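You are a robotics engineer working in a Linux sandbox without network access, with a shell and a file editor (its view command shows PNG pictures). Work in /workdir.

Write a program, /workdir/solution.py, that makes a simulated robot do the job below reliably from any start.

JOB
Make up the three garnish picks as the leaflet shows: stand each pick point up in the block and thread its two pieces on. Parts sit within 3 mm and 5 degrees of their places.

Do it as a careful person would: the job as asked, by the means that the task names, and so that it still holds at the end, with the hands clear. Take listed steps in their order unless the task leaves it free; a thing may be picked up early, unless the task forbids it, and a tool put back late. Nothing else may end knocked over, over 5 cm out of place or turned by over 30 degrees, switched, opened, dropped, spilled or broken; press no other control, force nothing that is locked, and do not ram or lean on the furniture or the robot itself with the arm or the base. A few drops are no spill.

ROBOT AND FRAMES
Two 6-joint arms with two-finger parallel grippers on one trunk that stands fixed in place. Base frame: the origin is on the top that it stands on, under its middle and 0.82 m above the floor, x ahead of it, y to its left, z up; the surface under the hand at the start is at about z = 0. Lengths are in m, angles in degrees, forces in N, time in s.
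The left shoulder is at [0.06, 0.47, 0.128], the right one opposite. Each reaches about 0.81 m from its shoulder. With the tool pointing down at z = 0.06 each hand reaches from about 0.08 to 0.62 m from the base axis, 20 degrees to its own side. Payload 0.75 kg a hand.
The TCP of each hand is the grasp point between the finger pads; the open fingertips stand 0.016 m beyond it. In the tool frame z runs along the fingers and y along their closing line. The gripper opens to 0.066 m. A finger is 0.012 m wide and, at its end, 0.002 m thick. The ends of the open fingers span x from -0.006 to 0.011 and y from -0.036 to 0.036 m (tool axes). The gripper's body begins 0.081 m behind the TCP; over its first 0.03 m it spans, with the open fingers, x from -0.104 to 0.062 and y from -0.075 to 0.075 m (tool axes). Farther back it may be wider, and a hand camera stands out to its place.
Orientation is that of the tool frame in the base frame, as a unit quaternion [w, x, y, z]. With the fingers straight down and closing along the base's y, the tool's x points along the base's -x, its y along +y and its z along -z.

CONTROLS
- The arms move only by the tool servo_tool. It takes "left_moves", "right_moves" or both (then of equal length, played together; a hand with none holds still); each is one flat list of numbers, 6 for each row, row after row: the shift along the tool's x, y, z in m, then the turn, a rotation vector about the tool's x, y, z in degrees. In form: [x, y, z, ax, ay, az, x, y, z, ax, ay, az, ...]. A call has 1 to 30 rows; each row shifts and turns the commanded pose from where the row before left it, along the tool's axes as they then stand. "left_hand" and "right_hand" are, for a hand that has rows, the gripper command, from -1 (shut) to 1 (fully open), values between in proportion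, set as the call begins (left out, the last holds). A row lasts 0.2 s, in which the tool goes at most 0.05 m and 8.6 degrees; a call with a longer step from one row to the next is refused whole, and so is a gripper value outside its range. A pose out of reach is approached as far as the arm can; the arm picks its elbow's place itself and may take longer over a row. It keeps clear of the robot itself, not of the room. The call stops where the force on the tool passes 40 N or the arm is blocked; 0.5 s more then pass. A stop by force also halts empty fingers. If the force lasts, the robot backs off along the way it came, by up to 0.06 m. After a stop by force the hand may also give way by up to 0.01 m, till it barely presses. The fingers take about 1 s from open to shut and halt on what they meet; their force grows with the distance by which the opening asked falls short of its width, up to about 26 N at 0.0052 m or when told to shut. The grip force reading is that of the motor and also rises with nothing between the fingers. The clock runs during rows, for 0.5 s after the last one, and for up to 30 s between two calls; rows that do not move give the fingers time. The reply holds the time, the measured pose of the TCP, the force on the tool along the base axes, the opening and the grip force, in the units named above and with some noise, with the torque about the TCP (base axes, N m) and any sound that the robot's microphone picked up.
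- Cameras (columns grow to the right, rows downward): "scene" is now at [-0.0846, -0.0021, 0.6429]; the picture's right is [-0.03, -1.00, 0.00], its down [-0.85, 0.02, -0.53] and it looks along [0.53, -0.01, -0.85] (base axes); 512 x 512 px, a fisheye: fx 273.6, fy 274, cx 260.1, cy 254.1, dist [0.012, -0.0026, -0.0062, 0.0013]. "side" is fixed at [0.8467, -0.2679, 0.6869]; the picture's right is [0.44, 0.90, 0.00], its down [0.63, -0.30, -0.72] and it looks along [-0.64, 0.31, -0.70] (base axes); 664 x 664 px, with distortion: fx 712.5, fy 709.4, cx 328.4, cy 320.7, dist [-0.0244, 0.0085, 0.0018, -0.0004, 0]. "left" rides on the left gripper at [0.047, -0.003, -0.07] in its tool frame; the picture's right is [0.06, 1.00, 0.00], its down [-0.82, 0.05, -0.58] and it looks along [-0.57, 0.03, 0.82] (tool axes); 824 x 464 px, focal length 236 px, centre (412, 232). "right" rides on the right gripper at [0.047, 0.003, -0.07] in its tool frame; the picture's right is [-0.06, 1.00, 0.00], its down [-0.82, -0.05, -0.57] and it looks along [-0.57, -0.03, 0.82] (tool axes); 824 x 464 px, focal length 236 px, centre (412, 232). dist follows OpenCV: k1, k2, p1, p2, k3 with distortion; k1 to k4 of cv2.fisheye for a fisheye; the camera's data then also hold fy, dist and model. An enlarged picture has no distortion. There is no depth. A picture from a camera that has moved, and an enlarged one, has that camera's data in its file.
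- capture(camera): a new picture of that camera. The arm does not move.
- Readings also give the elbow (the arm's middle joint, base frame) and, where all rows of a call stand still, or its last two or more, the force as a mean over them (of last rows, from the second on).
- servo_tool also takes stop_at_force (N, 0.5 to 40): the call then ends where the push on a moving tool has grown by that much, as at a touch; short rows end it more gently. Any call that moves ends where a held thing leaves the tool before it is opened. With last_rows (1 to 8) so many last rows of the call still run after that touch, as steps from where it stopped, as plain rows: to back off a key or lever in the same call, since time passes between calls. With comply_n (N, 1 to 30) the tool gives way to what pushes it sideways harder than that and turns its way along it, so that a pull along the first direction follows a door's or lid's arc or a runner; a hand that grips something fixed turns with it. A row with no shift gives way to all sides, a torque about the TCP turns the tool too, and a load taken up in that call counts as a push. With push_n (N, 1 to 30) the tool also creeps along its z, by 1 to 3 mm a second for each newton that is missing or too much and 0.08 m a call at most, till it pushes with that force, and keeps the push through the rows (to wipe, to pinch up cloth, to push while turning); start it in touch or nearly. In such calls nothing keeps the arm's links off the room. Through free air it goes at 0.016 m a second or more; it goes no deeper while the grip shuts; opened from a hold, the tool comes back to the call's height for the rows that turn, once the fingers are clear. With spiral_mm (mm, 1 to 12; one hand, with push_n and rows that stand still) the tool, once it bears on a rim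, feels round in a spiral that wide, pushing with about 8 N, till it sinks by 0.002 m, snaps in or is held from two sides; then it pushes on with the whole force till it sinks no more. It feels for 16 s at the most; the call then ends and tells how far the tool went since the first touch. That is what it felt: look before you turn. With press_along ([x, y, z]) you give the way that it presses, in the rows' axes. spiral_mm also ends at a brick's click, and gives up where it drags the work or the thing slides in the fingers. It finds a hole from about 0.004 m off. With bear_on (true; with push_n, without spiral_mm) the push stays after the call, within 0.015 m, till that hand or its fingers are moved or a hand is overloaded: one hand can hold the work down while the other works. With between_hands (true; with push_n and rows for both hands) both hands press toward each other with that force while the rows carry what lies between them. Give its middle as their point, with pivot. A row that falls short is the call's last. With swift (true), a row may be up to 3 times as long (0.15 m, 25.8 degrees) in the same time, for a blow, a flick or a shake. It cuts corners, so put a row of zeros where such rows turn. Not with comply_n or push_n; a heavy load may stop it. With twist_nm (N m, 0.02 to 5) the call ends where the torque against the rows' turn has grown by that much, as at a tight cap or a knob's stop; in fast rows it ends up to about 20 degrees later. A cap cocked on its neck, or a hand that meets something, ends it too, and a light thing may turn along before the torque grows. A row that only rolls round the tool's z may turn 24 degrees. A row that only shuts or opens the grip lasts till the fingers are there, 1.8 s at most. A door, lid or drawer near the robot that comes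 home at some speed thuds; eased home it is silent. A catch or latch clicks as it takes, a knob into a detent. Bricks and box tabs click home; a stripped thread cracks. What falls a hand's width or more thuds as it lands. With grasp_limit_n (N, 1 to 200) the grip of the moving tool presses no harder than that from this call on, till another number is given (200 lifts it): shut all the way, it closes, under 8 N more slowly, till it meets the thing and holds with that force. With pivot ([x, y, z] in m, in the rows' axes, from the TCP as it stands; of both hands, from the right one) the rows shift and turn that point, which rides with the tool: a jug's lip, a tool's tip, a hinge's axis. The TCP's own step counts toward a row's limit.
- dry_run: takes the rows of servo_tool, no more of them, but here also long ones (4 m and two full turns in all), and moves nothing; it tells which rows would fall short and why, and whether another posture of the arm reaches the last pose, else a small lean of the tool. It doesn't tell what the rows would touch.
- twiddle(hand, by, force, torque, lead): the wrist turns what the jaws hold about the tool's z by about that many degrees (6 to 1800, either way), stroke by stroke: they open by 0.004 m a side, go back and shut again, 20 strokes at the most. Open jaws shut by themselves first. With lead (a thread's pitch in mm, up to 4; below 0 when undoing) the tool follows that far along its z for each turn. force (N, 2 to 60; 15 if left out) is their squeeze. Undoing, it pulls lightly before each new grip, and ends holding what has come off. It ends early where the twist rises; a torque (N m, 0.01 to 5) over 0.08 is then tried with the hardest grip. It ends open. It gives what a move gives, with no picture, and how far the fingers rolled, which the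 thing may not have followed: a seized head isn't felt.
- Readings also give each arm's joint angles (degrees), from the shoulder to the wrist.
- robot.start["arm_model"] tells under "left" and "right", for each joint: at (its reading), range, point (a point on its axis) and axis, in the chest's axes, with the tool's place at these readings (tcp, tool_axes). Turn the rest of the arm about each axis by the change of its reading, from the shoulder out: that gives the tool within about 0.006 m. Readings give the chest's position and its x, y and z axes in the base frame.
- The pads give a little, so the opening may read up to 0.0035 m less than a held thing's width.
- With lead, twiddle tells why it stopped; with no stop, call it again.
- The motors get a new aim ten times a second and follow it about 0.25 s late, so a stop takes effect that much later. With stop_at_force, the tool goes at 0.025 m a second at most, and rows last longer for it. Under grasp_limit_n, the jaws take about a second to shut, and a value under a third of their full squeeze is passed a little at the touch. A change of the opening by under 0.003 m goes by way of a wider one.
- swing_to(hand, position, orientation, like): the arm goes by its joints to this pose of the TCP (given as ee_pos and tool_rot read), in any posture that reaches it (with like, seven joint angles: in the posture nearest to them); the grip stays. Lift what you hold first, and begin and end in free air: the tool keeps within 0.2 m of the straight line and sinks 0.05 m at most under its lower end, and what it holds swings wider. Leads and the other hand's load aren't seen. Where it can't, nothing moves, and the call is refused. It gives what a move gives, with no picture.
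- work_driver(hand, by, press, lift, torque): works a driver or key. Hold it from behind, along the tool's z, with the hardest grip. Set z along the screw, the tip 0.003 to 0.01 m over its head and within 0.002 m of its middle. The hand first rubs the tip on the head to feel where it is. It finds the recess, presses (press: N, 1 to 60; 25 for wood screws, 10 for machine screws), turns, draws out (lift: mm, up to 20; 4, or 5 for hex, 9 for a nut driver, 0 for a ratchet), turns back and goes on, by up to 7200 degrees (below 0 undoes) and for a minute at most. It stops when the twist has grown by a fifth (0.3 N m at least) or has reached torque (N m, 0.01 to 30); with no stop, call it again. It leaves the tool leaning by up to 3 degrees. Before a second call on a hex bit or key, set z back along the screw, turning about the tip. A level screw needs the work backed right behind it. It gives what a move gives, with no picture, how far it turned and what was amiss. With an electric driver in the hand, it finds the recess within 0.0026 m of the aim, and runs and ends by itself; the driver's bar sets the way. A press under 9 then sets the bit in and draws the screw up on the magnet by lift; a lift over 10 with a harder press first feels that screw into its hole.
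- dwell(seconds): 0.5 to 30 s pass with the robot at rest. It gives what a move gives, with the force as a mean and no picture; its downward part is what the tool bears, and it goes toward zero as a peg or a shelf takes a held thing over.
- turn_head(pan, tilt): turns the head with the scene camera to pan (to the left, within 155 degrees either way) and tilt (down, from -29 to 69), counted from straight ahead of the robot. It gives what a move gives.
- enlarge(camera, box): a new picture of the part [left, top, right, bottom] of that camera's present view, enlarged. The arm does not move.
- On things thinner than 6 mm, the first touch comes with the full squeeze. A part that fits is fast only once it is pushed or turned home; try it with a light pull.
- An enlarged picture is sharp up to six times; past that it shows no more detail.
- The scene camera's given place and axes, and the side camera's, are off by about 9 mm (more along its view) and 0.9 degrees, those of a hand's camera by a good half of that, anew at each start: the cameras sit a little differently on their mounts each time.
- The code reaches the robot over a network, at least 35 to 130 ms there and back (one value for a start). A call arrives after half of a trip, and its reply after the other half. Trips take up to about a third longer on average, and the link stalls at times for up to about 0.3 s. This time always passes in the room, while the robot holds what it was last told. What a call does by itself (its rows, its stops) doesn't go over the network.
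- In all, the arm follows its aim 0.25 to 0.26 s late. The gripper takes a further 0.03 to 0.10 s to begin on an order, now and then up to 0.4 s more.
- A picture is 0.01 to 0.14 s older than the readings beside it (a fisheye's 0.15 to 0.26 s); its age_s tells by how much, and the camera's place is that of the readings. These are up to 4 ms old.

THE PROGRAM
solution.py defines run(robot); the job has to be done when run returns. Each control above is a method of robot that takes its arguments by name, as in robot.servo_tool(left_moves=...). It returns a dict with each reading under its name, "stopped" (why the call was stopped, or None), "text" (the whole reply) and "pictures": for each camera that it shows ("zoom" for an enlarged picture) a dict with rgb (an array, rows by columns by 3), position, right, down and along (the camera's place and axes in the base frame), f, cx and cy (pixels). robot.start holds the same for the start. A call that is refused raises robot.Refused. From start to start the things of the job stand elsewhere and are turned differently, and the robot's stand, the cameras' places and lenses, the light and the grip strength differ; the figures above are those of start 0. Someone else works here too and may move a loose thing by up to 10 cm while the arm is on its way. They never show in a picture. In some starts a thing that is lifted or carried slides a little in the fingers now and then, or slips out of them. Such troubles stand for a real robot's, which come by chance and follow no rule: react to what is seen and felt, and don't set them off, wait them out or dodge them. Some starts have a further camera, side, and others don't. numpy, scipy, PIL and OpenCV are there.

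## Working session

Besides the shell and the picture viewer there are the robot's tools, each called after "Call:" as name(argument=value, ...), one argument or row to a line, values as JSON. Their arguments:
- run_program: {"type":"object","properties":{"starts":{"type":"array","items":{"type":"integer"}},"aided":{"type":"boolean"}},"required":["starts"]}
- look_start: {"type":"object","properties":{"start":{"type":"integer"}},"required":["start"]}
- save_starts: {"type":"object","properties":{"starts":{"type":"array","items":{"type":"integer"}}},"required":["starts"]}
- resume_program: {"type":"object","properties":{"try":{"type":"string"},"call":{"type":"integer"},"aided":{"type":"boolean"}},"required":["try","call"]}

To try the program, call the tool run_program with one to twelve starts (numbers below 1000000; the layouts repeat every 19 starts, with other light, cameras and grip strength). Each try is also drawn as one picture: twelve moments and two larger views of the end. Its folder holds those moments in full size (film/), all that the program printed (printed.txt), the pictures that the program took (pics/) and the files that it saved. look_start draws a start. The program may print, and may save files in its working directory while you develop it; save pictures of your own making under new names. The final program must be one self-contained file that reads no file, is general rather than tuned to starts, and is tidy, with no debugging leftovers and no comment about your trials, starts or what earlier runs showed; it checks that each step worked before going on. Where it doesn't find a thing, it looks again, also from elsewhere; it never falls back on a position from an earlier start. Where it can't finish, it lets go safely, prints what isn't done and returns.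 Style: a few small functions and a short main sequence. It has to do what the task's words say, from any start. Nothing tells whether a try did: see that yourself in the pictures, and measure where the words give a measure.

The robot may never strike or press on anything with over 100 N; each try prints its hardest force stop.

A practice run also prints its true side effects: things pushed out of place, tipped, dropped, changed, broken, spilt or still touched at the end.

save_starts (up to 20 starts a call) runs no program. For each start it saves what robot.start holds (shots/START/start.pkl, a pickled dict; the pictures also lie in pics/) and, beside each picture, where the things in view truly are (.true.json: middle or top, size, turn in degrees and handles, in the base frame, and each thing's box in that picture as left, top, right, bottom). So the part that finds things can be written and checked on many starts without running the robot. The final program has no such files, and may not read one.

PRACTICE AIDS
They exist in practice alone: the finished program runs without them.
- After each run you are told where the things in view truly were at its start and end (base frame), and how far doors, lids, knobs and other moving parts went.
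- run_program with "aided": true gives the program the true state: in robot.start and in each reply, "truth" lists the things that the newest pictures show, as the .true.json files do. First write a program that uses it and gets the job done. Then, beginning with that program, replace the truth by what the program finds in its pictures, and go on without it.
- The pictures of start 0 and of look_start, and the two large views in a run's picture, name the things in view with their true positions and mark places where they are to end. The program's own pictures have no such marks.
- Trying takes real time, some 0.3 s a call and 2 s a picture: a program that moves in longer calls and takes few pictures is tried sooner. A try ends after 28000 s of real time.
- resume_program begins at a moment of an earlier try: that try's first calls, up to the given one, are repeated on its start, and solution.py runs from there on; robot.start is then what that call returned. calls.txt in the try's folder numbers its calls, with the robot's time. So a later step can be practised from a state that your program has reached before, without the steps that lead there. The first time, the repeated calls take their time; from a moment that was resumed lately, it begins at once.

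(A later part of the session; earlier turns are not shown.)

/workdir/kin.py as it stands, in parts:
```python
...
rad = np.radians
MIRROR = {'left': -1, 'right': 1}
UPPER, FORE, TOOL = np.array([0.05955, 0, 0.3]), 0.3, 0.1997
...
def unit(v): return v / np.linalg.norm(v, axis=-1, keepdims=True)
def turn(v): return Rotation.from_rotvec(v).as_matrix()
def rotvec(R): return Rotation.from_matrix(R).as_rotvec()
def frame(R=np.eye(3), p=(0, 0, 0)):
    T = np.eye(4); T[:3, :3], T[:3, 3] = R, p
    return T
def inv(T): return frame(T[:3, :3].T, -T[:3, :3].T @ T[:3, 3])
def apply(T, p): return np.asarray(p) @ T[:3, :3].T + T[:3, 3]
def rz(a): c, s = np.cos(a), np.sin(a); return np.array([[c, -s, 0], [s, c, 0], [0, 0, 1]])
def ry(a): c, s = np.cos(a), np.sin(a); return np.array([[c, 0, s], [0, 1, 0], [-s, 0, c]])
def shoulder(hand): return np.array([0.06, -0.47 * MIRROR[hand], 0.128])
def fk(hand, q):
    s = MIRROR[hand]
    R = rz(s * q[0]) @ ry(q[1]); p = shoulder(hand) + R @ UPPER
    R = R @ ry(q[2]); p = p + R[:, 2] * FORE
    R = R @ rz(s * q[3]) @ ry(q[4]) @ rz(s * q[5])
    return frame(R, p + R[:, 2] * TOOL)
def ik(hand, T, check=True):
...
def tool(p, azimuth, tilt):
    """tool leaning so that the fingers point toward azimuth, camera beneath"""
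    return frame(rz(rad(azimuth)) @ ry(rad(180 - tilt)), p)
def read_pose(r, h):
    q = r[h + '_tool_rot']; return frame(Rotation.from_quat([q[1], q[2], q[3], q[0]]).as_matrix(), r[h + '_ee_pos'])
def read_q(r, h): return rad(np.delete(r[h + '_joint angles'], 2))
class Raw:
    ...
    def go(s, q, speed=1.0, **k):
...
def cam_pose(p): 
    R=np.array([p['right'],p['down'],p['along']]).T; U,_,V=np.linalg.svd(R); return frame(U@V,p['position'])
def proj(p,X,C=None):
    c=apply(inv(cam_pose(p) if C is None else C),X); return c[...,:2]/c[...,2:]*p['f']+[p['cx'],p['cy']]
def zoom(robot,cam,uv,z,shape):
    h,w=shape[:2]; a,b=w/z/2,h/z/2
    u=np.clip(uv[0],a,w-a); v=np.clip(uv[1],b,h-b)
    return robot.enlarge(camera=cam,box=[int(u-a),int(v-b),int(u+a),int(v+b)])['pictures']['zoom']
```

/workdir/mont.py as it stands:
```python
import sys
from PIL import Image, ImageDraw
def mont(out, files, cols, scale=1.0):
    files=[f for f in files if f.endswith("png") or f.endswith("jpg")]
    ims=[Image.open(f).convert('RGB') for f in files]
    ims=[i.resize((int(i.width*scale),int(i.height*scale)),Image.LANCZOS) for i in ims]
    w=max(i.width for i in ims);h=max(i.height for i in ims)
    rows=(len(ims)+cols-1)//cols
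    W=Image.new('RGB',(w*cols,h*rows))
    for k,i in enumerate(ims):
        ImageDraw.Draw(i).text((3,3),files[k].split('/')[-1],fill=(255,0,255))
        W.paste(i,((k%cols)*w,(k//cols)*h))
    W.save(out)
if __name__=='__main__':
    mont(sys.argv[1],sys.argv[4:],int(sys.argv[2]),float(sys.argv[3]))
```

View /workdir/v/a.png

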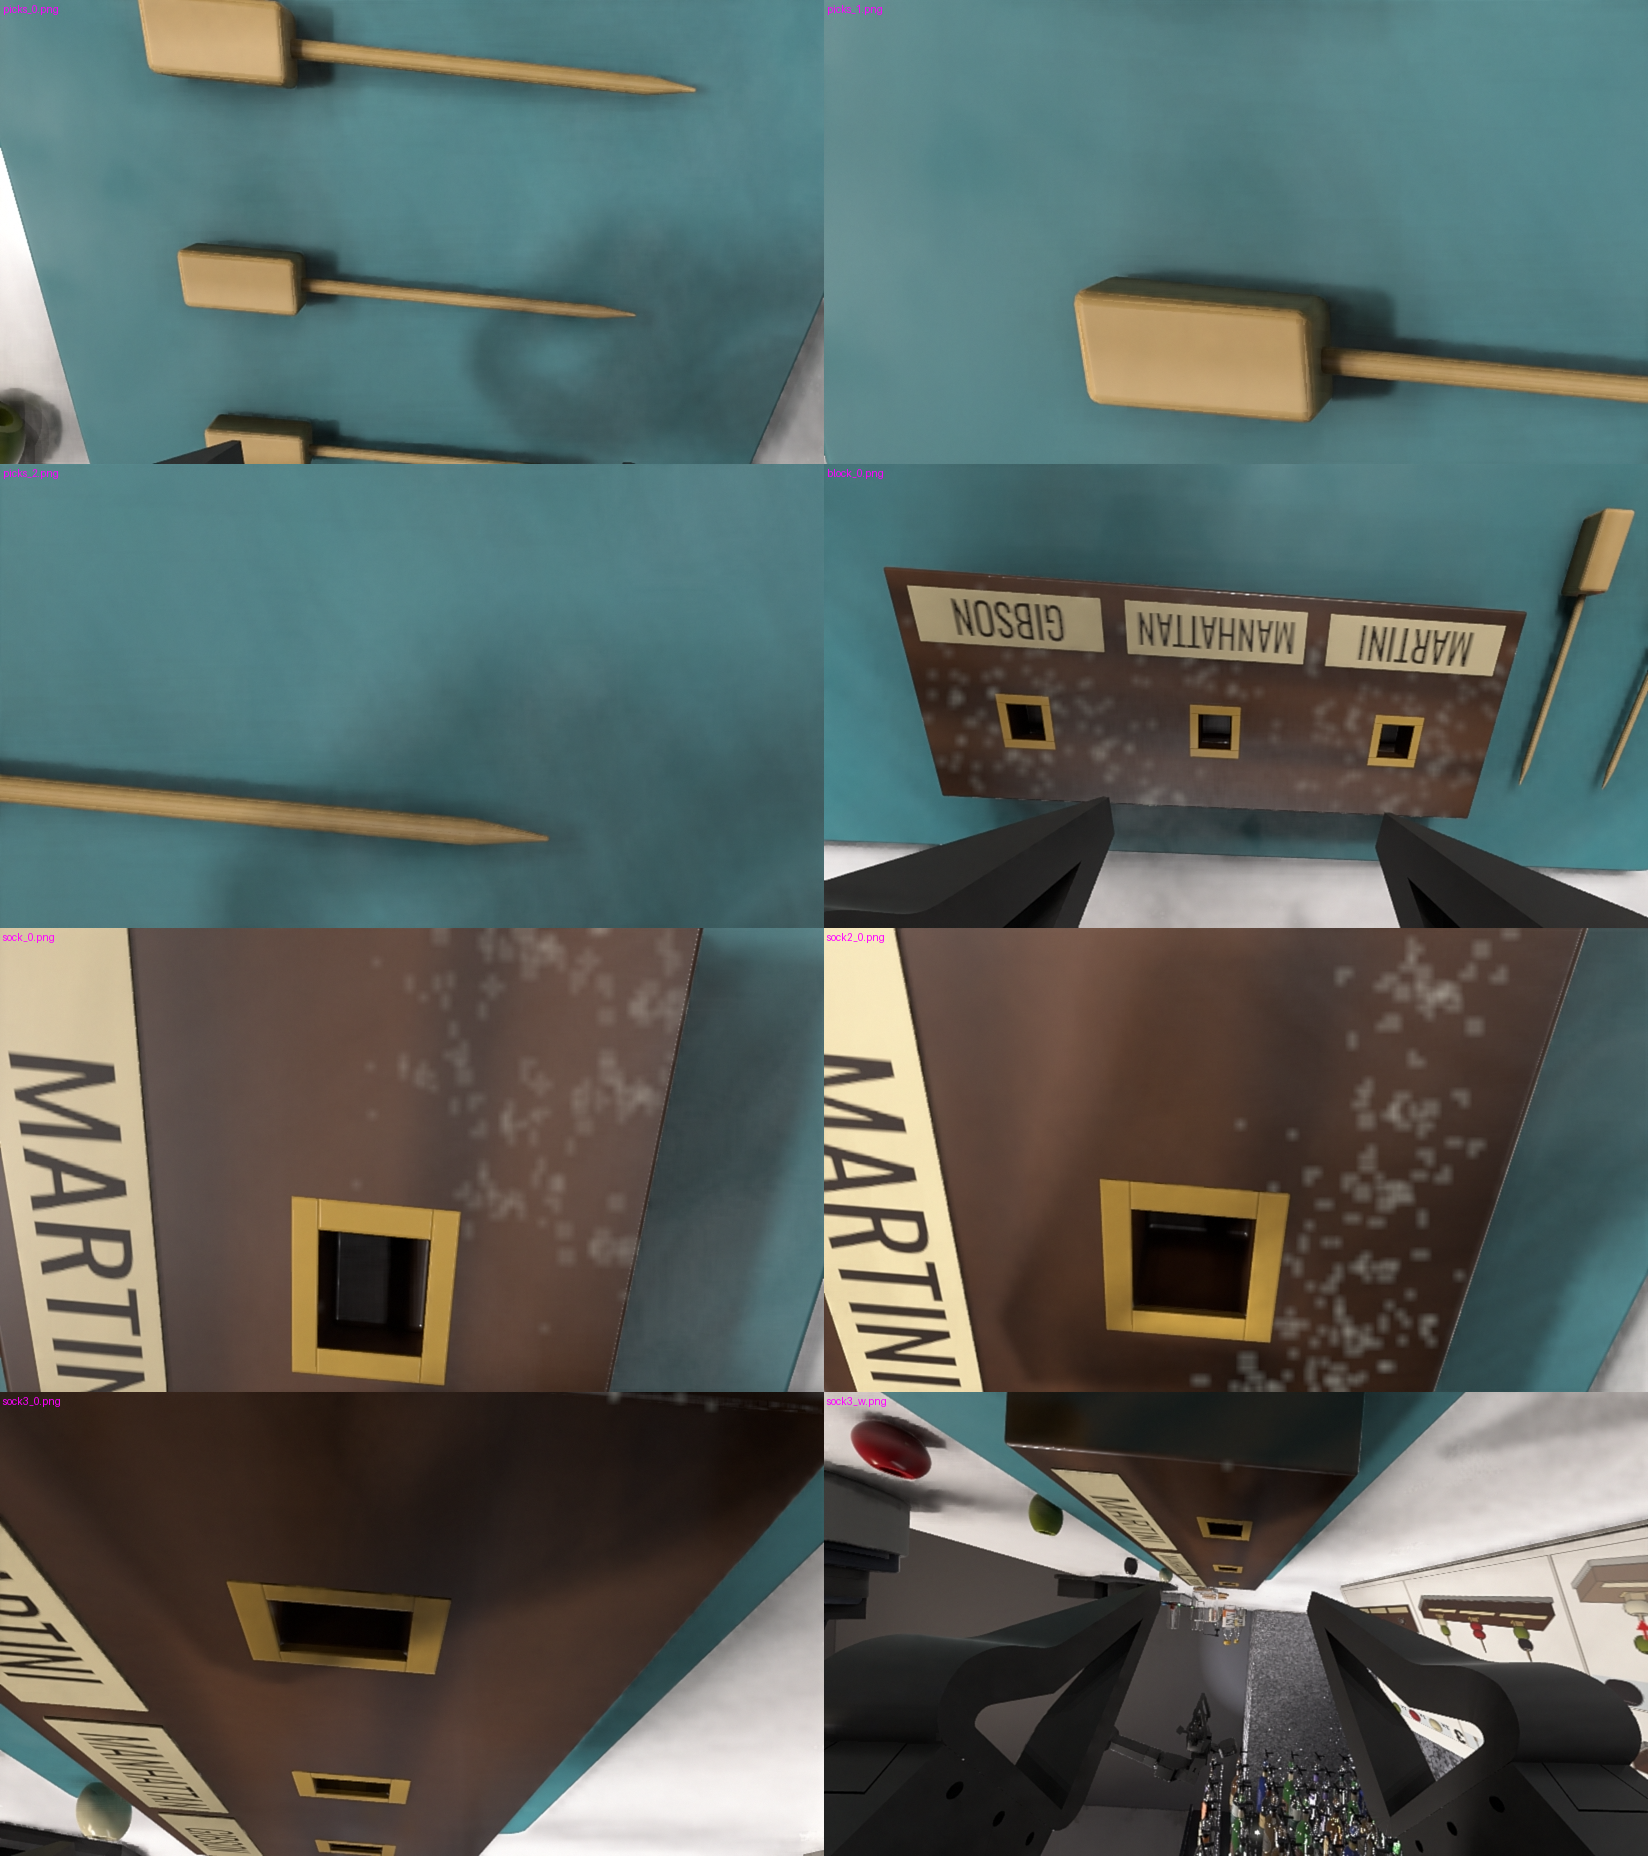

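View /workdir/v/b.png

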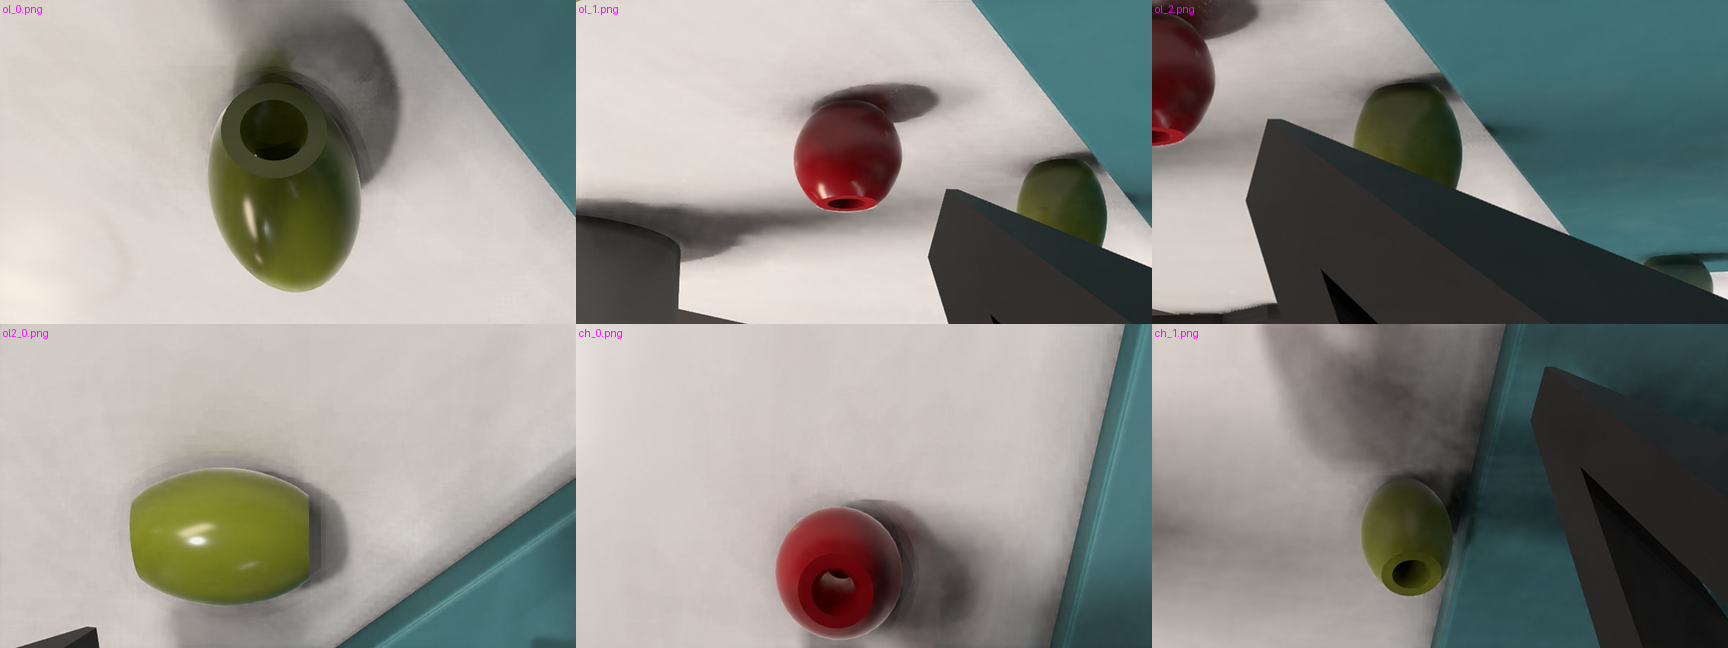

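View /workdir/v/c.png

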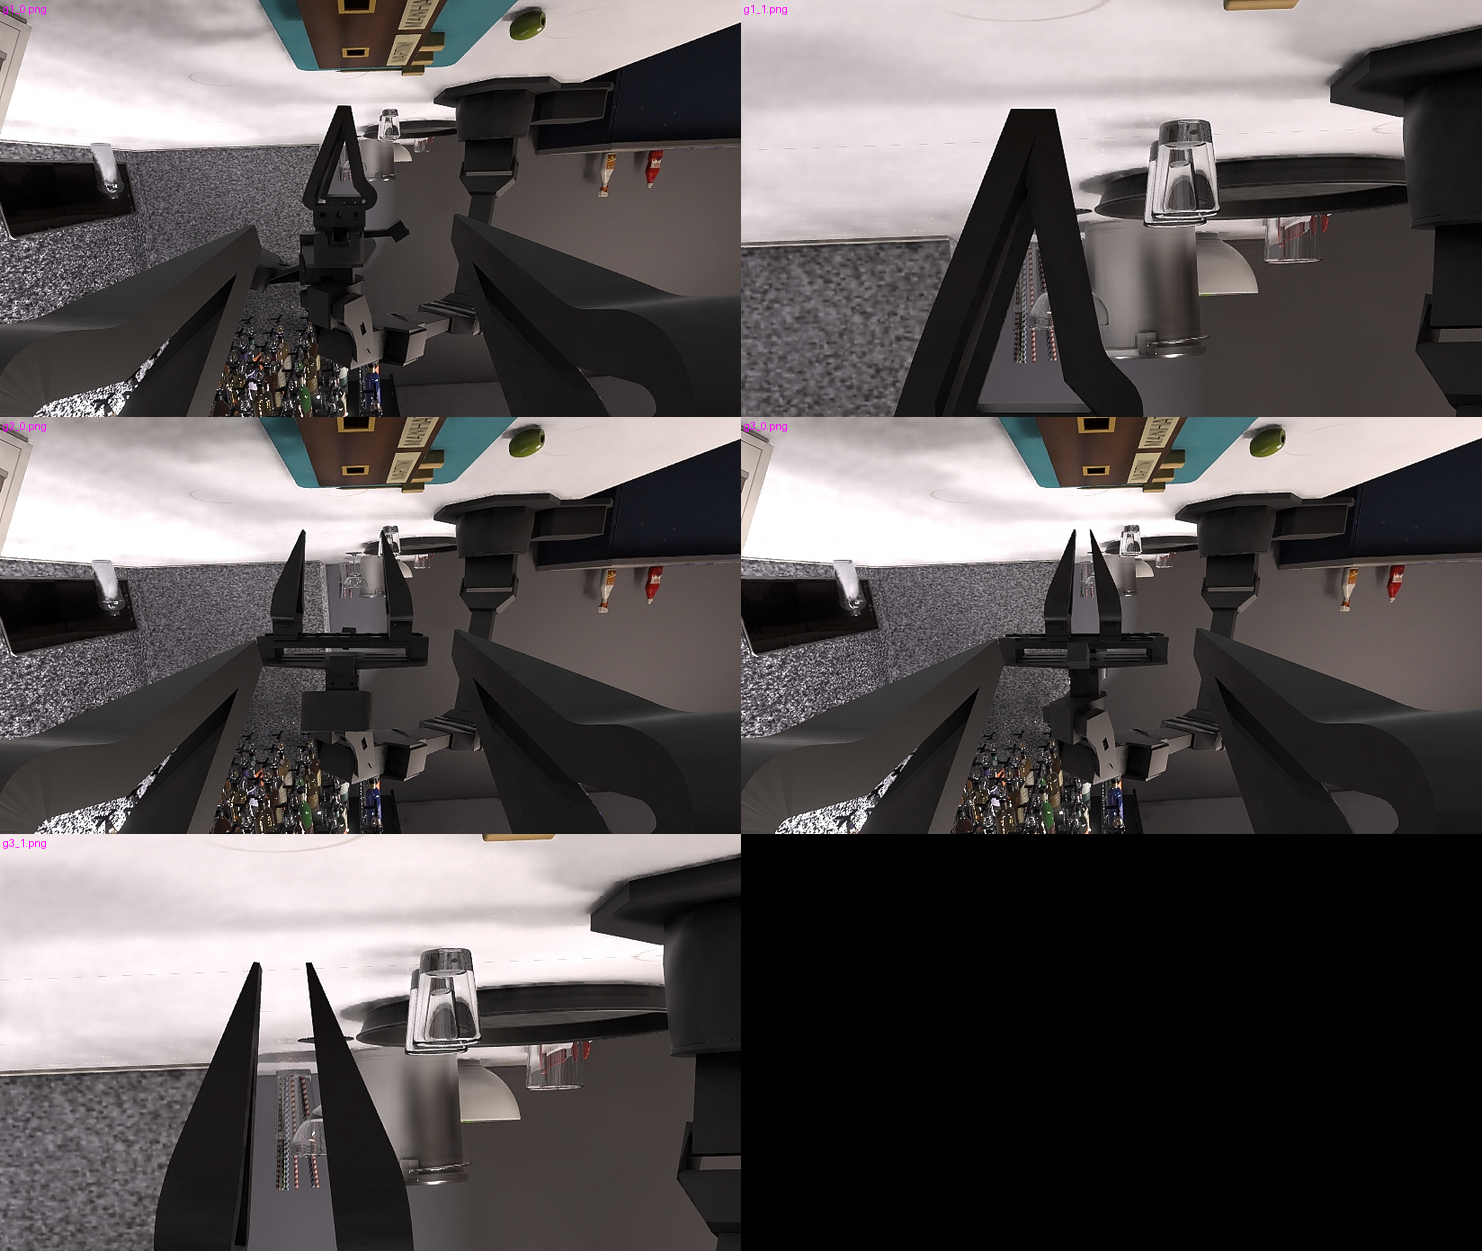

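```bash
cd /workdir
cat > geo1.py <<'E'
from kin import *
import pickle,cv2
from scipy.optimize import least_squares
from scipy.ndimage import map_coordinates, gaussian_filter
np.set_printoptions(precision=3,suppress=True,linewidth=200)
V=pickle.load(open('runs/005_start0/views.pkl','rb'))
G0=dict(pitch=70,sy=10,ro=9.5,ri=6.5,lw=32,ly0=-34,ly1=-17,bx=108,by=38,lz=0.0,bz=0.0)
def model(g,n=10):
    X=[];N=[];K=[]
    def rect(cx,cy,a,b,z,sg,k,n):
        t=np.linspace(-.85,.85,n)
        for s in (-1,1):
            X.extend(np.c_[cx+a*t,cy+s*b+0*t,z+0*t]); N.extend([[0,s*sg,0]]*n)
            X.extend(np.c_[cx+s*a+0*t,cy+b*t,z+0*t]); N.extend([[s*sg,0,0]]*n); K.extend([k]*2*n)
    for i in (-1,0,1):
        rect(i*g['pitch'],g['sy'],g['ro'],g['ro'],0,1,0,n); rect(i*g['pitch'],g['sy'],g['ri'],g['ri'],0,-1,1,n)
        rect(i*g['pitch'],(g['ly0']+g['ly1'])/2,g['lw'],(g['ly1']-g['ly0'])/2,g['lz'],1,2,n)
    rect(0,0,g['bx'],g['by'],g['bz'],1,3,3*n)
    return np.array(X)/1e3,np.array(N,float),np.array(K)
def pr(p,T,X,fs=1):
    c=apply(T,X); return c[:,:2]/np.maximum(c[:,2:],1e-3)*p['f']*fs+[p['cx']-.5,p['cy']-.5]
def upd(T,x): return T@frame(turn(x[3:6]),x[:3])
def feats(p):
    a=p['rgb'].astype(float); return gaussian_filter(a[...,1]-.4*a[...,2],.6),gaussian_filter(a[...,0]-a[...,1]*1.3,.6)
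def search(p,F,T,g,reach):
    X,N,K=model(g); u=pr(p,T,X); t=pr(p,T,X+1e-4*np.cross(N,[0,0,1]))-u; n=unit(np.c_[t[:,1],-t[:,0]]+1e-12)
    n*=np.sign(np.sum(n*(pr(p,T,X+1e-4*N)-u),1))[:,None]
    s=np.arange(-reach-1,reach+1.01,.5); P=u[:,None]+n[:,None]*s[None,:,None]
    v=np.where((K==3)[:,None],map_coordinates(F[1],[P[...,1],P[...,0]],order=1,mode='nearest'),map_coordinates(F[0],[P[...,1],P[...,0]],order=1,mode='nearest'))
    d=v[:,:-2]-v[:,2:]; i=np.argmax(d[:,1:-1],1)+1; k=np.arange(len(d)); a,b,c=d[k,i-1],d[k,i],d[k,i+1]
    o=s[i+1]+.25*np.clip((a-c)/np.minimum(a-2*b+c,-1e-6),-1,1)
    h,w=F[0].shape; ok=(b>7)&(u[:,0]>4)&(u[:,0]<w-4)&(u[:,1]>4)&(u[:,1]<h-4)&(apply(T,X)[:,2]>.02)
    return u+n*o[:,None],n,ok
def refine(p,T,g,reaches):
    F=feats(p); X,N,K=model(g)
    for r in reaches:
        m,n,ok=search(p,F,T,g,r)
        if ok.sum()<20: return T,0,None
        s=least_squares(lambda x:np.sum((pr(p,upd(T,x),X[ok])-m[ok])*n[ok],1),np.zeros(6),loss='cauchy',f_scale=max(r/5,.3),x_scale=[1e-3]*3+[1e-2]*3,max_nfev=20)
        T=upd(T,s.x)
    return T,(np.abs(s.fun)<.7).sum(),(m,n,ok)
def coarse(p,T,g,sig,rng):
    X,N,K=model(g,4); X,N=X[K<3],N[K<3]; a=p['rgb'].astype(float); F0=np.clip((np.minimum(a[...,0],a[...,1]*1.1)-a[...,2]*1.1-8)/20,0,1)
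    P=np.r_[X-.0015*N,X+.003*N]; W=np.r_[np.ones(len(X)),-.6*np.ones(len(X))]; F=gaussian_filter(F0,1); F[0]=F[-1]=0;F[:,0]=F[:,-1]=0
    C=apply(T,P); x=rng.normal(size=(6000,6))*sig
    for it in range(9):
        c=np.einsum('nij,kj->nki',turn(x[:,3:]),C)+x[:,None,:3]; u=c[...,:2]/np.maximum(c[...,2:],1e-3)*p['f']+[p['cx'],p['cy']]
        s=F[np.clip(u[...,1],0,463).astype(int),np.clip(u[...,0],0,823).astype(int)]@W
        b=x[np.argsort(-s)[:20]]; x=np.r_[b,np.repeat(b,40,0)+rng.normal(size=(800,6))*sig*.4*.75**it]
    return frame(turn(b[0,3:]),b[0,:3])@T
B=frame(rz(rad(-90)),[.31,.02,.046])
if __name__=='__main__':
    rng=np.random.default_rng(0); Ts={}
    for n in ['block','sock','sock2','sock3']:
        p=V[n+'_w']; T=coarse(p,inv(cam_pose(p))@B,G0,np.r_[[.008]*3,[.05]*3],rng)
        T,q,_=refine(p,T,G0,[5,3,2]); T,q2,_=refine(V[n+'_0'],T,G0,[10,8,6]); print(n,q,q2); Ts[n+'_0']=T; Ts[n+'_w']=T
    g=dict(G0); keys=[k for k in g if k!='pitch']; fs=1
    for r in [9,6,4,2,2]:
        M={n:search(V[n],feats(V[n]),Ts[n],g,r if n[-1]=='0' else max(2,r/2)) for n in Ts}
        def res(x):
            gg=dict(g); gg.update(zip(keys,x)); X=model(gg)[0]; o=[]
            for i,n in enumerate(Ts):
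                m,nn,ok=M[n]; o.append(np.sum((pr(V[n],upd(Ts[n],x[len(keys)+1+6*i:][:6]*1e-3),X[ok],x[len(keys)])-m[ok])*nn[ok],1))
            return np.concatenate(o)
        s=least_squares(res,np.r_[[g[k] for k in keys],1,np.zeros(6*len(Ts))],loss='cauchy',f_scale=r/6,x_scale='jac',max_nfev=30)
        g.update(zip(keys,s.x)); 
        for i,n in enumerate(Ts): Ts[n]=upd(Ts[n],s.x[len(keys)+1+6*i:][:6]*1e-3); V[n]['f']*=s.x[len(keys)]
        fs*=s.x[len(keys)]
        print({k:round(float(v),2) for k,v in g.items()},fs,np.median(np.abs(s.fun)),len(s.fun))
    for n in Ts:
        C=B@inv(Ts[n]); C0=cam_pose(V[n]); print(n,(C[:3,3]-C0[:3,3])*1e3,np.degrees(rotvec(C[:3,:3]@C0[:3,:3].T)))
    pickle.dump(Ts,open('v/Ts.pkl','wb'))
E
python3 geo1.py
```

```text
block 281 246
sock 223 60
sock2 221 44
sock3 251 161
{'pitch': 70.0, 'sy': 8.02, 'ro': 9.38, 'ri': 6.32, 'lw': 31.04, 'ly0': -33.0, 'ly1': -16.96, 'bx': 107.94, 'by': 37.86, 'lz': 0.31, 'bz': -0.85} 0.9984640476291939 0.197465873062744 2705
{'pitch': 70.0, 'sy': 8.02, 'ro': 9.4, 'ri': 6.33, 'lw': 31.04, 'ly0': -32.96, 'ly1': -16.96, 'bx': 107.91, 'by': 37.86, 'lz': 0.35, 'bz': -0.82} 0.99916385641056 0.1924834975759733 2793
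{'pitch': 70.0, 'sy': 8.02, 'ro': 9.4, 'ri': 6.33, 'lw': 31.04, 'ly0': -32.96, 'ly1': -16.95, 'bx': 107.9, 'by': 37.85, 'lz': 0.35, 'bz': -0.8} 0.9992098163687594 0.18469979430981284 2787
{'pitch': 70.0, 'sy': 8.03, 'ro': 9.39, 'ri': 6.32, 'lw': 31.05, 'ly0': -32.96, 'ly1': -16.93, 'bx': 107.88, 'by': 37.85, 'lz': 0.35, 'bz': -0.8} 0.9991660341896231 0.17878962123432993 2787
{'pitch': 70.0, 'sy': 8.03, 'ro': 9.39, 'ri': 6.32, 'lw': 31.05, 'ly0': -32.96, 'ly1': -16.94, 'bx': 107.89, 'by': 37.85, 'lz': 0.34, 'bz': -0.8} 0.9991055433682633 0.18008788207328158 2788
block_0 [-0.08   5.572  8.197] [ 0.924  1.832 -0.225]
block_w [-0.584  5.571  8.193] [ 0.906  1.692 -0.223]
sock_0 [ 5.869 12.285  6.331] [0.898 2.227 0.236]
sock_w [ 5.445 12.088  6.672] [1.032 1.966 0.327]
sock2_0 [ 4.862 12.818  3.021] [ 0.718  1.92  -0.01 ]
sock2_w [ 5.106 12.94   3.037] [0.628 2.096 0.037]
sock3_0 [ 5.872  8.677 -0.54 ] [-1.771  1.272 -0.367]
sock3_w [ 5.926  8.835 -0.432] [-1.75   1.251 -0.385]
```

```bash
cd /workdir; cat > geo2.py <<'E'
from geo1 import *
import sys
g=dict(pitch=70,sy=8,ro=9.4,ri=6.35,lw=31,ly0=-33,ly1=-17,bx=107.9,by=37.85,lz=0.35,bz=-0.8)
B=frame(rz(rad(-90)),[.31,.02,.0466])
rng=np.random.default_rng(0)
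run=sys.argv[1]
blk,out=pickle.load(open(f'runs/{run}/views.pkl','rb')); res=[]
for h,(q0,q1,r),p in out:
    best=(None,0)
    for k in range(2):
        T=coarse(p,inv(cam_pose(p))@B,g,np.r_[[.008]*3,[.05]*3],rng)
        T,q,_=refine(p,T,g,[6,4,3,2,2])
        if q>best[1]: best=(T,q)
    if best[1]<90: continue
    C=B@inv(best[0]); C0=cam_pose(p)
    res.append((h,q0,q1,read_q(r,h),C0,C,best[1],read_pose(r,h)))
pickle.dump(res,open(f'v/cal_{run}.pkl','wb')); print(len(res))
E
(python3 geo2.py 004_start0 & python3 geo2.py 004_start7; wait)
cat > geo3.py <<'E'
from kin import *
import pickle
from scipy.optimize import least_squares
np.set_printoptions(precision=2,suppress=True,linewidth=200)
def vec(T): return np.r_[T[:3,3]*1e3,np.degrees(rotvec(T[:3,:3]))]
def grav(h,q):
    def U(q):
        s=MIRROR[h]; R=rz(s*q[0])@ry(q[1]); e=R@UPPER; R=R@ry(q[2]); w=e+R[:,2]*FORE; T=fk(h,q); 
        return 9.81*(.8*.65*e[2]+.75*(e[2]+w[2])/2+.8*(w+T[:3,:3]@[-.01,0,.09])[2])
    return np.array([(U(q+1e-5*d)-U(q))/1e-5 for d in np.eye(6)])
for run in ['004_start0','004_start7']:
    res=pickle.load(open(f'v/cal_{run}.pkl','rb'))
    for H in MIRROR:
        D=[r for r in res if r[0]==H and r[6]>130]
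        M=np.mean([vec(inv(r[7])@r[4]) for r in D],0); M=frame(turn(rad(M[3:])),M[:3]/1e3)
        Q=[ik(H,r[4]@inv(M),False) for r in D]; Gv=[grav(H,q) for q in Q]
        for name,sig in [('mount',[5]*3+[1]*3+[1e-3]*30),('off',[5]*3+[1]*3+[3]*6+[1e-3]*24),('off+sag',[5]*3+[1]*3+[3]*6+[2]*6+[1e-3]*18),('+play',[5]*3+[1]*3+[3]*6+[2]*6+[1]*6+[1e-3]*12),('+dir',[5]*3+[1]*3+[3]*6+[2]*6+[1]*12+[1e-3]*6),('+base',[5]*3+[1]*3+[3]*6+[2]*6+[1]*12+[5]*3+[1]*3)]:
            def f(x):
                o=[]
                for r,q,G in zip(D,Q,Gv):
                    C=frame(turn(rad(x[33:36])),x[30:33]/1e3)@fk(H,q+rad(x[6:12]-x[12:18]*G-x[18:24]*np.tanh(G/.03)-x[24:30]*np.sign(r[2]-r[1])))@M@frame(turn(rad(x[3:6])),x[:3]/1e3)
                    c=np.array([.31,.02,.046]); E=C@inv(r[5]); o.append(np.r_[(apply(E,c)-c)*1e3,np.degrees(rotvec(E[:3,:3]))*2])
                return np.r_[np.ravel(o),x/sig*.3]
            s=least_squares(f,np.zeros(36),loss='soft_l1',f_scale=1)
            e=s.fun[:-36].reshape(-1,6); print(run,H,len(D),name,'rms',np.sqrt(np.median(e**2,0))*1.48/[1,1,1,2,2,2])
            if name in('off+sag','+dir','+base'): print('      ',*[v for v in s.x.reshape(6,6) if np.abs(v).max()>.01])
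E
python3 geo3.py
```

```text
42
43
004_start0 left 21 mount rms [2.72 4.36 1.02 1.28 0.82 0.34]
004_start0 left 21 off rms [0.39 0.68 0.51 0.07 0.23 0.33]
004_start0 left 21 off+sag rms [0.34 0.63 0.22 0.13 0.16 0.29]
       [ 1.21 -1.65 -9.88 -0.2  -0.13 -0.05] [-1.02  0.93 -0.54  0.98  2.04 -0.74] [ 0.   -0.05 -0.05 -0.45  0.14  0.02]
004_start0 left 21 +play rms [0.39 0.7  0.21 0.12 0.18 0.3 ]
004_start0 left 21 +dir rms [0.33 0.59 0.2  0.12 0.19 0.27]
       [ 1.18 -1.64 -9.94 -0.19 -0.14 -0.05] [-1.03  0.85 -0.54  0.99  2.05 -0.75] [-0.   -0.05 -0.04 -0.36  0.07  0.03] [ 0.    0.09 -0.06 -0.02 -0.02  0.26] [ 0.   -0.    0.   -0.02  0.02 -0.02]
004_start0 left 21 +base rms [0.18 0.12 0.17 0.05 0.1  0.03]
       [ 0.58 -1.8  -8.91 -0.11 -0.07 -0.04] [-1.01  0.74 -0.37  1.25  1.95 -0.28] [-0.   -0.03  0.08 -0.12 -0.18 -0.  ] [ 0.    0.08 -0.04 -0.02  0.03 -0.  ] [ 0.01 -0.    0.01  0.02 -0.    0.01] [ 2.78  2.51  0.99 -0.29 -0.6  -0.69]
004_start0 right 21 mount rms [4.15 2.4  1.27 0.53 0.96 0.5 ]
004_start0 right 21 off rms [0.23 0.43 0.53 0.11 0.23 0.15]
004_start0 right 21 off+sag rms [0.3  0.43 0.39 0.07 0.23 0.16]
       [  2.68  -4.83 -11.7    0.2    0.27   0.01] [ 0.23  0.47 -0.68 -1.63  1.34 -0.51] [-0.   -0.03  0.    0.19  0.7  -0.01]
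004_start0 right 21 +play rms [0.25 0.44 0.4  0.07 0.24 0.16]
004_start0 right 21 +dir rms [0.19 0.44 0.44 0.07 0.22 0.15]
       [  2.66  -4.82 -11.62   0.2    0.27   0.  ] [ 0.23  0.39 -0.7  -1.62  1.34 -0.52] [ 0.   -0.03  0.03  0.18  0.6  -0.03] [-0.    0.04 -0.08  0.02  0.03 -0.26] [-0.01  0.01 -0.   -0.02  0.01 -0.02]
004_start0 right 21 +base rms [0.17 0.13 0.17 0.05 0.07 0.03]
       [  2.82  -5.66 -11.84  -0.01  -0.02  -0.17] [ 0.37 -0.57  0.   -1.85  1.43 -0.29] [-0.    0.02 -0.01  0.32  0.19  0.01] [ 0.   -0.06  0.   -0.01  0.03  0.06] [-0.    0.02  0.01 -0.01  0.02  0.  ] [ 0.44  1.08  0.44 -0.16  0.67  0.23]
004_start7 left 21 mount rms [2.99 1.   0.64 0.37 0.71 0.32]
004_start7 left 21 off rms [0.25 0.24 0.49 0.16 0.3  0.07]
004_start7 left 21 off+sag rms [0.24 0.24 0.31 0.15 0.31 0.06]
       [ 0.31 -1.13 -5.    0.32  0.17  0.06] [-0.05  0.75 -0.69 -0.65  0.59  0.37] [-0.   -0.05  0.1  -0.15 -0.22 -0.01]
004_start7 left 21 +play rms [0.22 0.22 0.3  0.17 0.3  0.06]
004_start7 left 21 +dir rms [0.16 0.24 0.29 0.16 0.29 0.08]
       [ 0.28 -1.14 -5.01  0.33  0.18  0.06] [-0.05  0.68 -0.8  -0.65  0.58  0.38] [ 0.   -0.05  0.15 -0.16 -0.27 -0.01] [-0.    0.08 -0.09  0.01  0.02 -0.05] [ 0.02 -0.01 -0.02 -0.01 -0.01  0.03]
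004_start7 left 21 +base rms [0.21 0.25 0.13 0.08 0.27 0.05]
       [ 0.36 -1.29 -4.36  0.36  0.11 -0.01] [-0.13  0.83 -0.69 -0.49  0.51  0.53] [-0.   -0.05  0.19  0.05 -0.31 -0.01] [ 0.    0.09 -0.08  0.01  0.03 -0.04] [ 0.02 -0.01 -0.01  0.01 -0.02  0.03] [ 0.99  0.68  0.65 -0.15 -0.53 -0.28]
004_start7 right 21 mount rms [3.21 1.81 2.15 1.52 1.61 1.14]
004_start7 right 21 off rms [0.35 0.28 0.33 0.19 0.21 0.22]
004_start7 right 21 off+sag rms [0.32 0.26 0.32 0.15 0.22 0.19]
       [ 1.01  0.96  4.34  0.09 -0.24 -0.05] [ 1.24  0.82  0.24 -3.37 -0.22  1.16] [ 0.    0.   -0.24 -0.24  0.04  0.08]
004_start7 right 21 +play rms [0.41 0.3  0.34 0.16 0.21 0.21]
004_start7 right 21 +dir rms [0.38 0.22 0.23 0.14 0.17 0.17]
       [ 0.94  0.84  4.46  0.11 -0.23 -0.04] [ 1.27  0.67  0.03 -3.41 -0.19  1.2 ] [-0.    0.01 -0.18 -0.26  0.09  0.03] [-0.    0.07  0.    0.01 -0.04  0.28] [ 0.02  0.01 -0.    0.02  0.02  0.06]
004_start7 right 21 +base rms [0.18 0.21 0.17 0.09 0.16 0.05]
       [ 0.04  0.4   4.55  0.09 -0.05  0.12] [ 0.95  0.45  0.37 -3.37 -0.34  1.11] [-0.    0.05 -0.11  0.29  0.35 -0.03] [-0.    0.05  0.04 -0.03 -0.02 -0.29] [-0.    0.01  0.   -0.02  0.   -0.  ] [-0.71  4.49  1.57  0.4  -0.59  0.06]
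```

```bash
cd /workdir
cat > solution.py <<'E'
import sys; sys.path.insert(0,'/workdir')
from kin import *
import pickle,time
from PIL import Image
np.set_printoptions(precision=2,suppress=True,linewidth=200)
def fish(p,X):
    c=apply(inv(cam_pose(p)),X); r=np.hypot(c[...,0],c[...,1]); t=np.arctan2(r,c[...,2]); return c[...,:2]*(t/r)[...,None]*p['f']+[p['cx'],p['cy']]
def run(robot):
    A={h:Raw(robot,h) for h in MIRROR}
    park=rad([0,-30,100,0,120,0])
    out={}
    def keep(n,p): out[n]=p
    for h in A:
        A[h].go(park); keep(h+'_park',robot.capture(camera=h)['pictures'][h])
    robot.turn_head(pan=-10,tilt=60)
    r=robot.capture(camera='scene'); r=robot.capture(camera='scene'); s=r['pictures']['scene']; keep('scene',s); out['truth']=r['truth']
    i=0
    for x in (.19,.4):
        for y in (-.42,-.12,.18):
            keep('tile%d'%i,zoom(robot,'scene',fish(s,np.array([x,y,0])),3.6,(512,512))); i+=1
    for i,t in enumerate(r['truth']):
        if t['name'].split()[-1] in('olive','cherry','onion'):
            c=np.array(t['centre'])
            keep('sz%d'%i,zoom(robot,'scene',fish(s,c),6,(512,512)))
            h='left' if c[1]>0 else 'right'; d=c-shoulder(h); az=np.degrees(np.arctan2(d[1],d[0])); rr=np.hypot(*d[:2])
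            for k,(z,tilt) in enumerate([(.1,10),(.075,30)]):
                if rr<.3: tilt-=25
                if A[h].go(tool(c+[0,0,z],az,tilt)) is None: continue
                p=robot.capture(camera=h)['pictures'][h]; keep('hw%d_%d'%(i,k),p)
                keep('hz%d_%d'%(i,k),zoom(robot,h,proj(p,c),4,p['rgb'].shape)); out['hand%d'%i]=h
            A[h].go(park)
    # fine positioning
    h='left'; a=A[h]; T0=tool([.3,.1,.16],0,50); r=a.go(T0)
    keep('side1',zoom(robot,'side',proj(robot.start['pictures']['side'],np.array([.25,.1,.2])),2.5,(664,664)))
    band=rad([.2,.5,.35,.1,.1,.3]); q=ik(h,read_pose(r,h)); mid=a.q-q-band*np.sign(a.q-a.log[-1][0]); lead=np.array([mid-band,mid+band]); cmd=a.q
    rng=np.random.default_rng(0); log=[]
    for k in range(6):
        T=T0.copy(); T[:3,3]+=rng.normal(size=3)*.003; goal=ik(h,T); e=[]
        for it in range(6):
            dq=goal-q; sg=np.where(np.abs(dq)>rad([.015,.02,.02,.07,.05,.15]),np.sign(dq),0)
            c=goal+np.where(sg>0,lead[1],np.where(sg<0,lead[0],lead.mean(0)))
            d=inv(fk(h,cmd))@fk(h,c); cmd=c
            r=robot.servo_tool(left_moves=list(np.r_[d[:3,3],np.degrees(rotvec(d[:3,:3])),np.zeros(12)]))
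            P=read_pose(r,h); q1=ik(h,P); log.append((c,q,q1,sg,r['left_joint angles'],r['left_wrist_force'],r['left_ft_torque'],r['clock']))
            q=q1; lead[1]=np.where(sg>0,c-q,lead[1]); lead[0]=np.where(sg<0,c-q,lead[0])
            e.append(np.linalg.norm(P[:3,3]-T[:3,3])*1e3)
        print(np.array(e),np.degrees(lead[1]-lead[0])/2)
    out['fine']=log
    a.go(tool([.33,.05,.12],60,0))
    keep('side2',zoom(robot,'side',proj(robot.start['pictures']['side'],np.array([.33,.05,.2])),2.5,(664,664)))
    a.go(tool([.33,.15,.06+.05],0,0)); A['right'].go(tool([.33,-.2,.3],90,50)); A['right'].go(tool([.33,-.15,.25],90,75))
    keep('g',robot.enlarge(camera='right',box=[270,90,554,250])['pictures']['zoom']); out['gpose']=read_pose(A['right'].log[-1][2],'left')
    pickle.dump(out,open('views.pkl','wb'))
E
```

```text
(no output)
```

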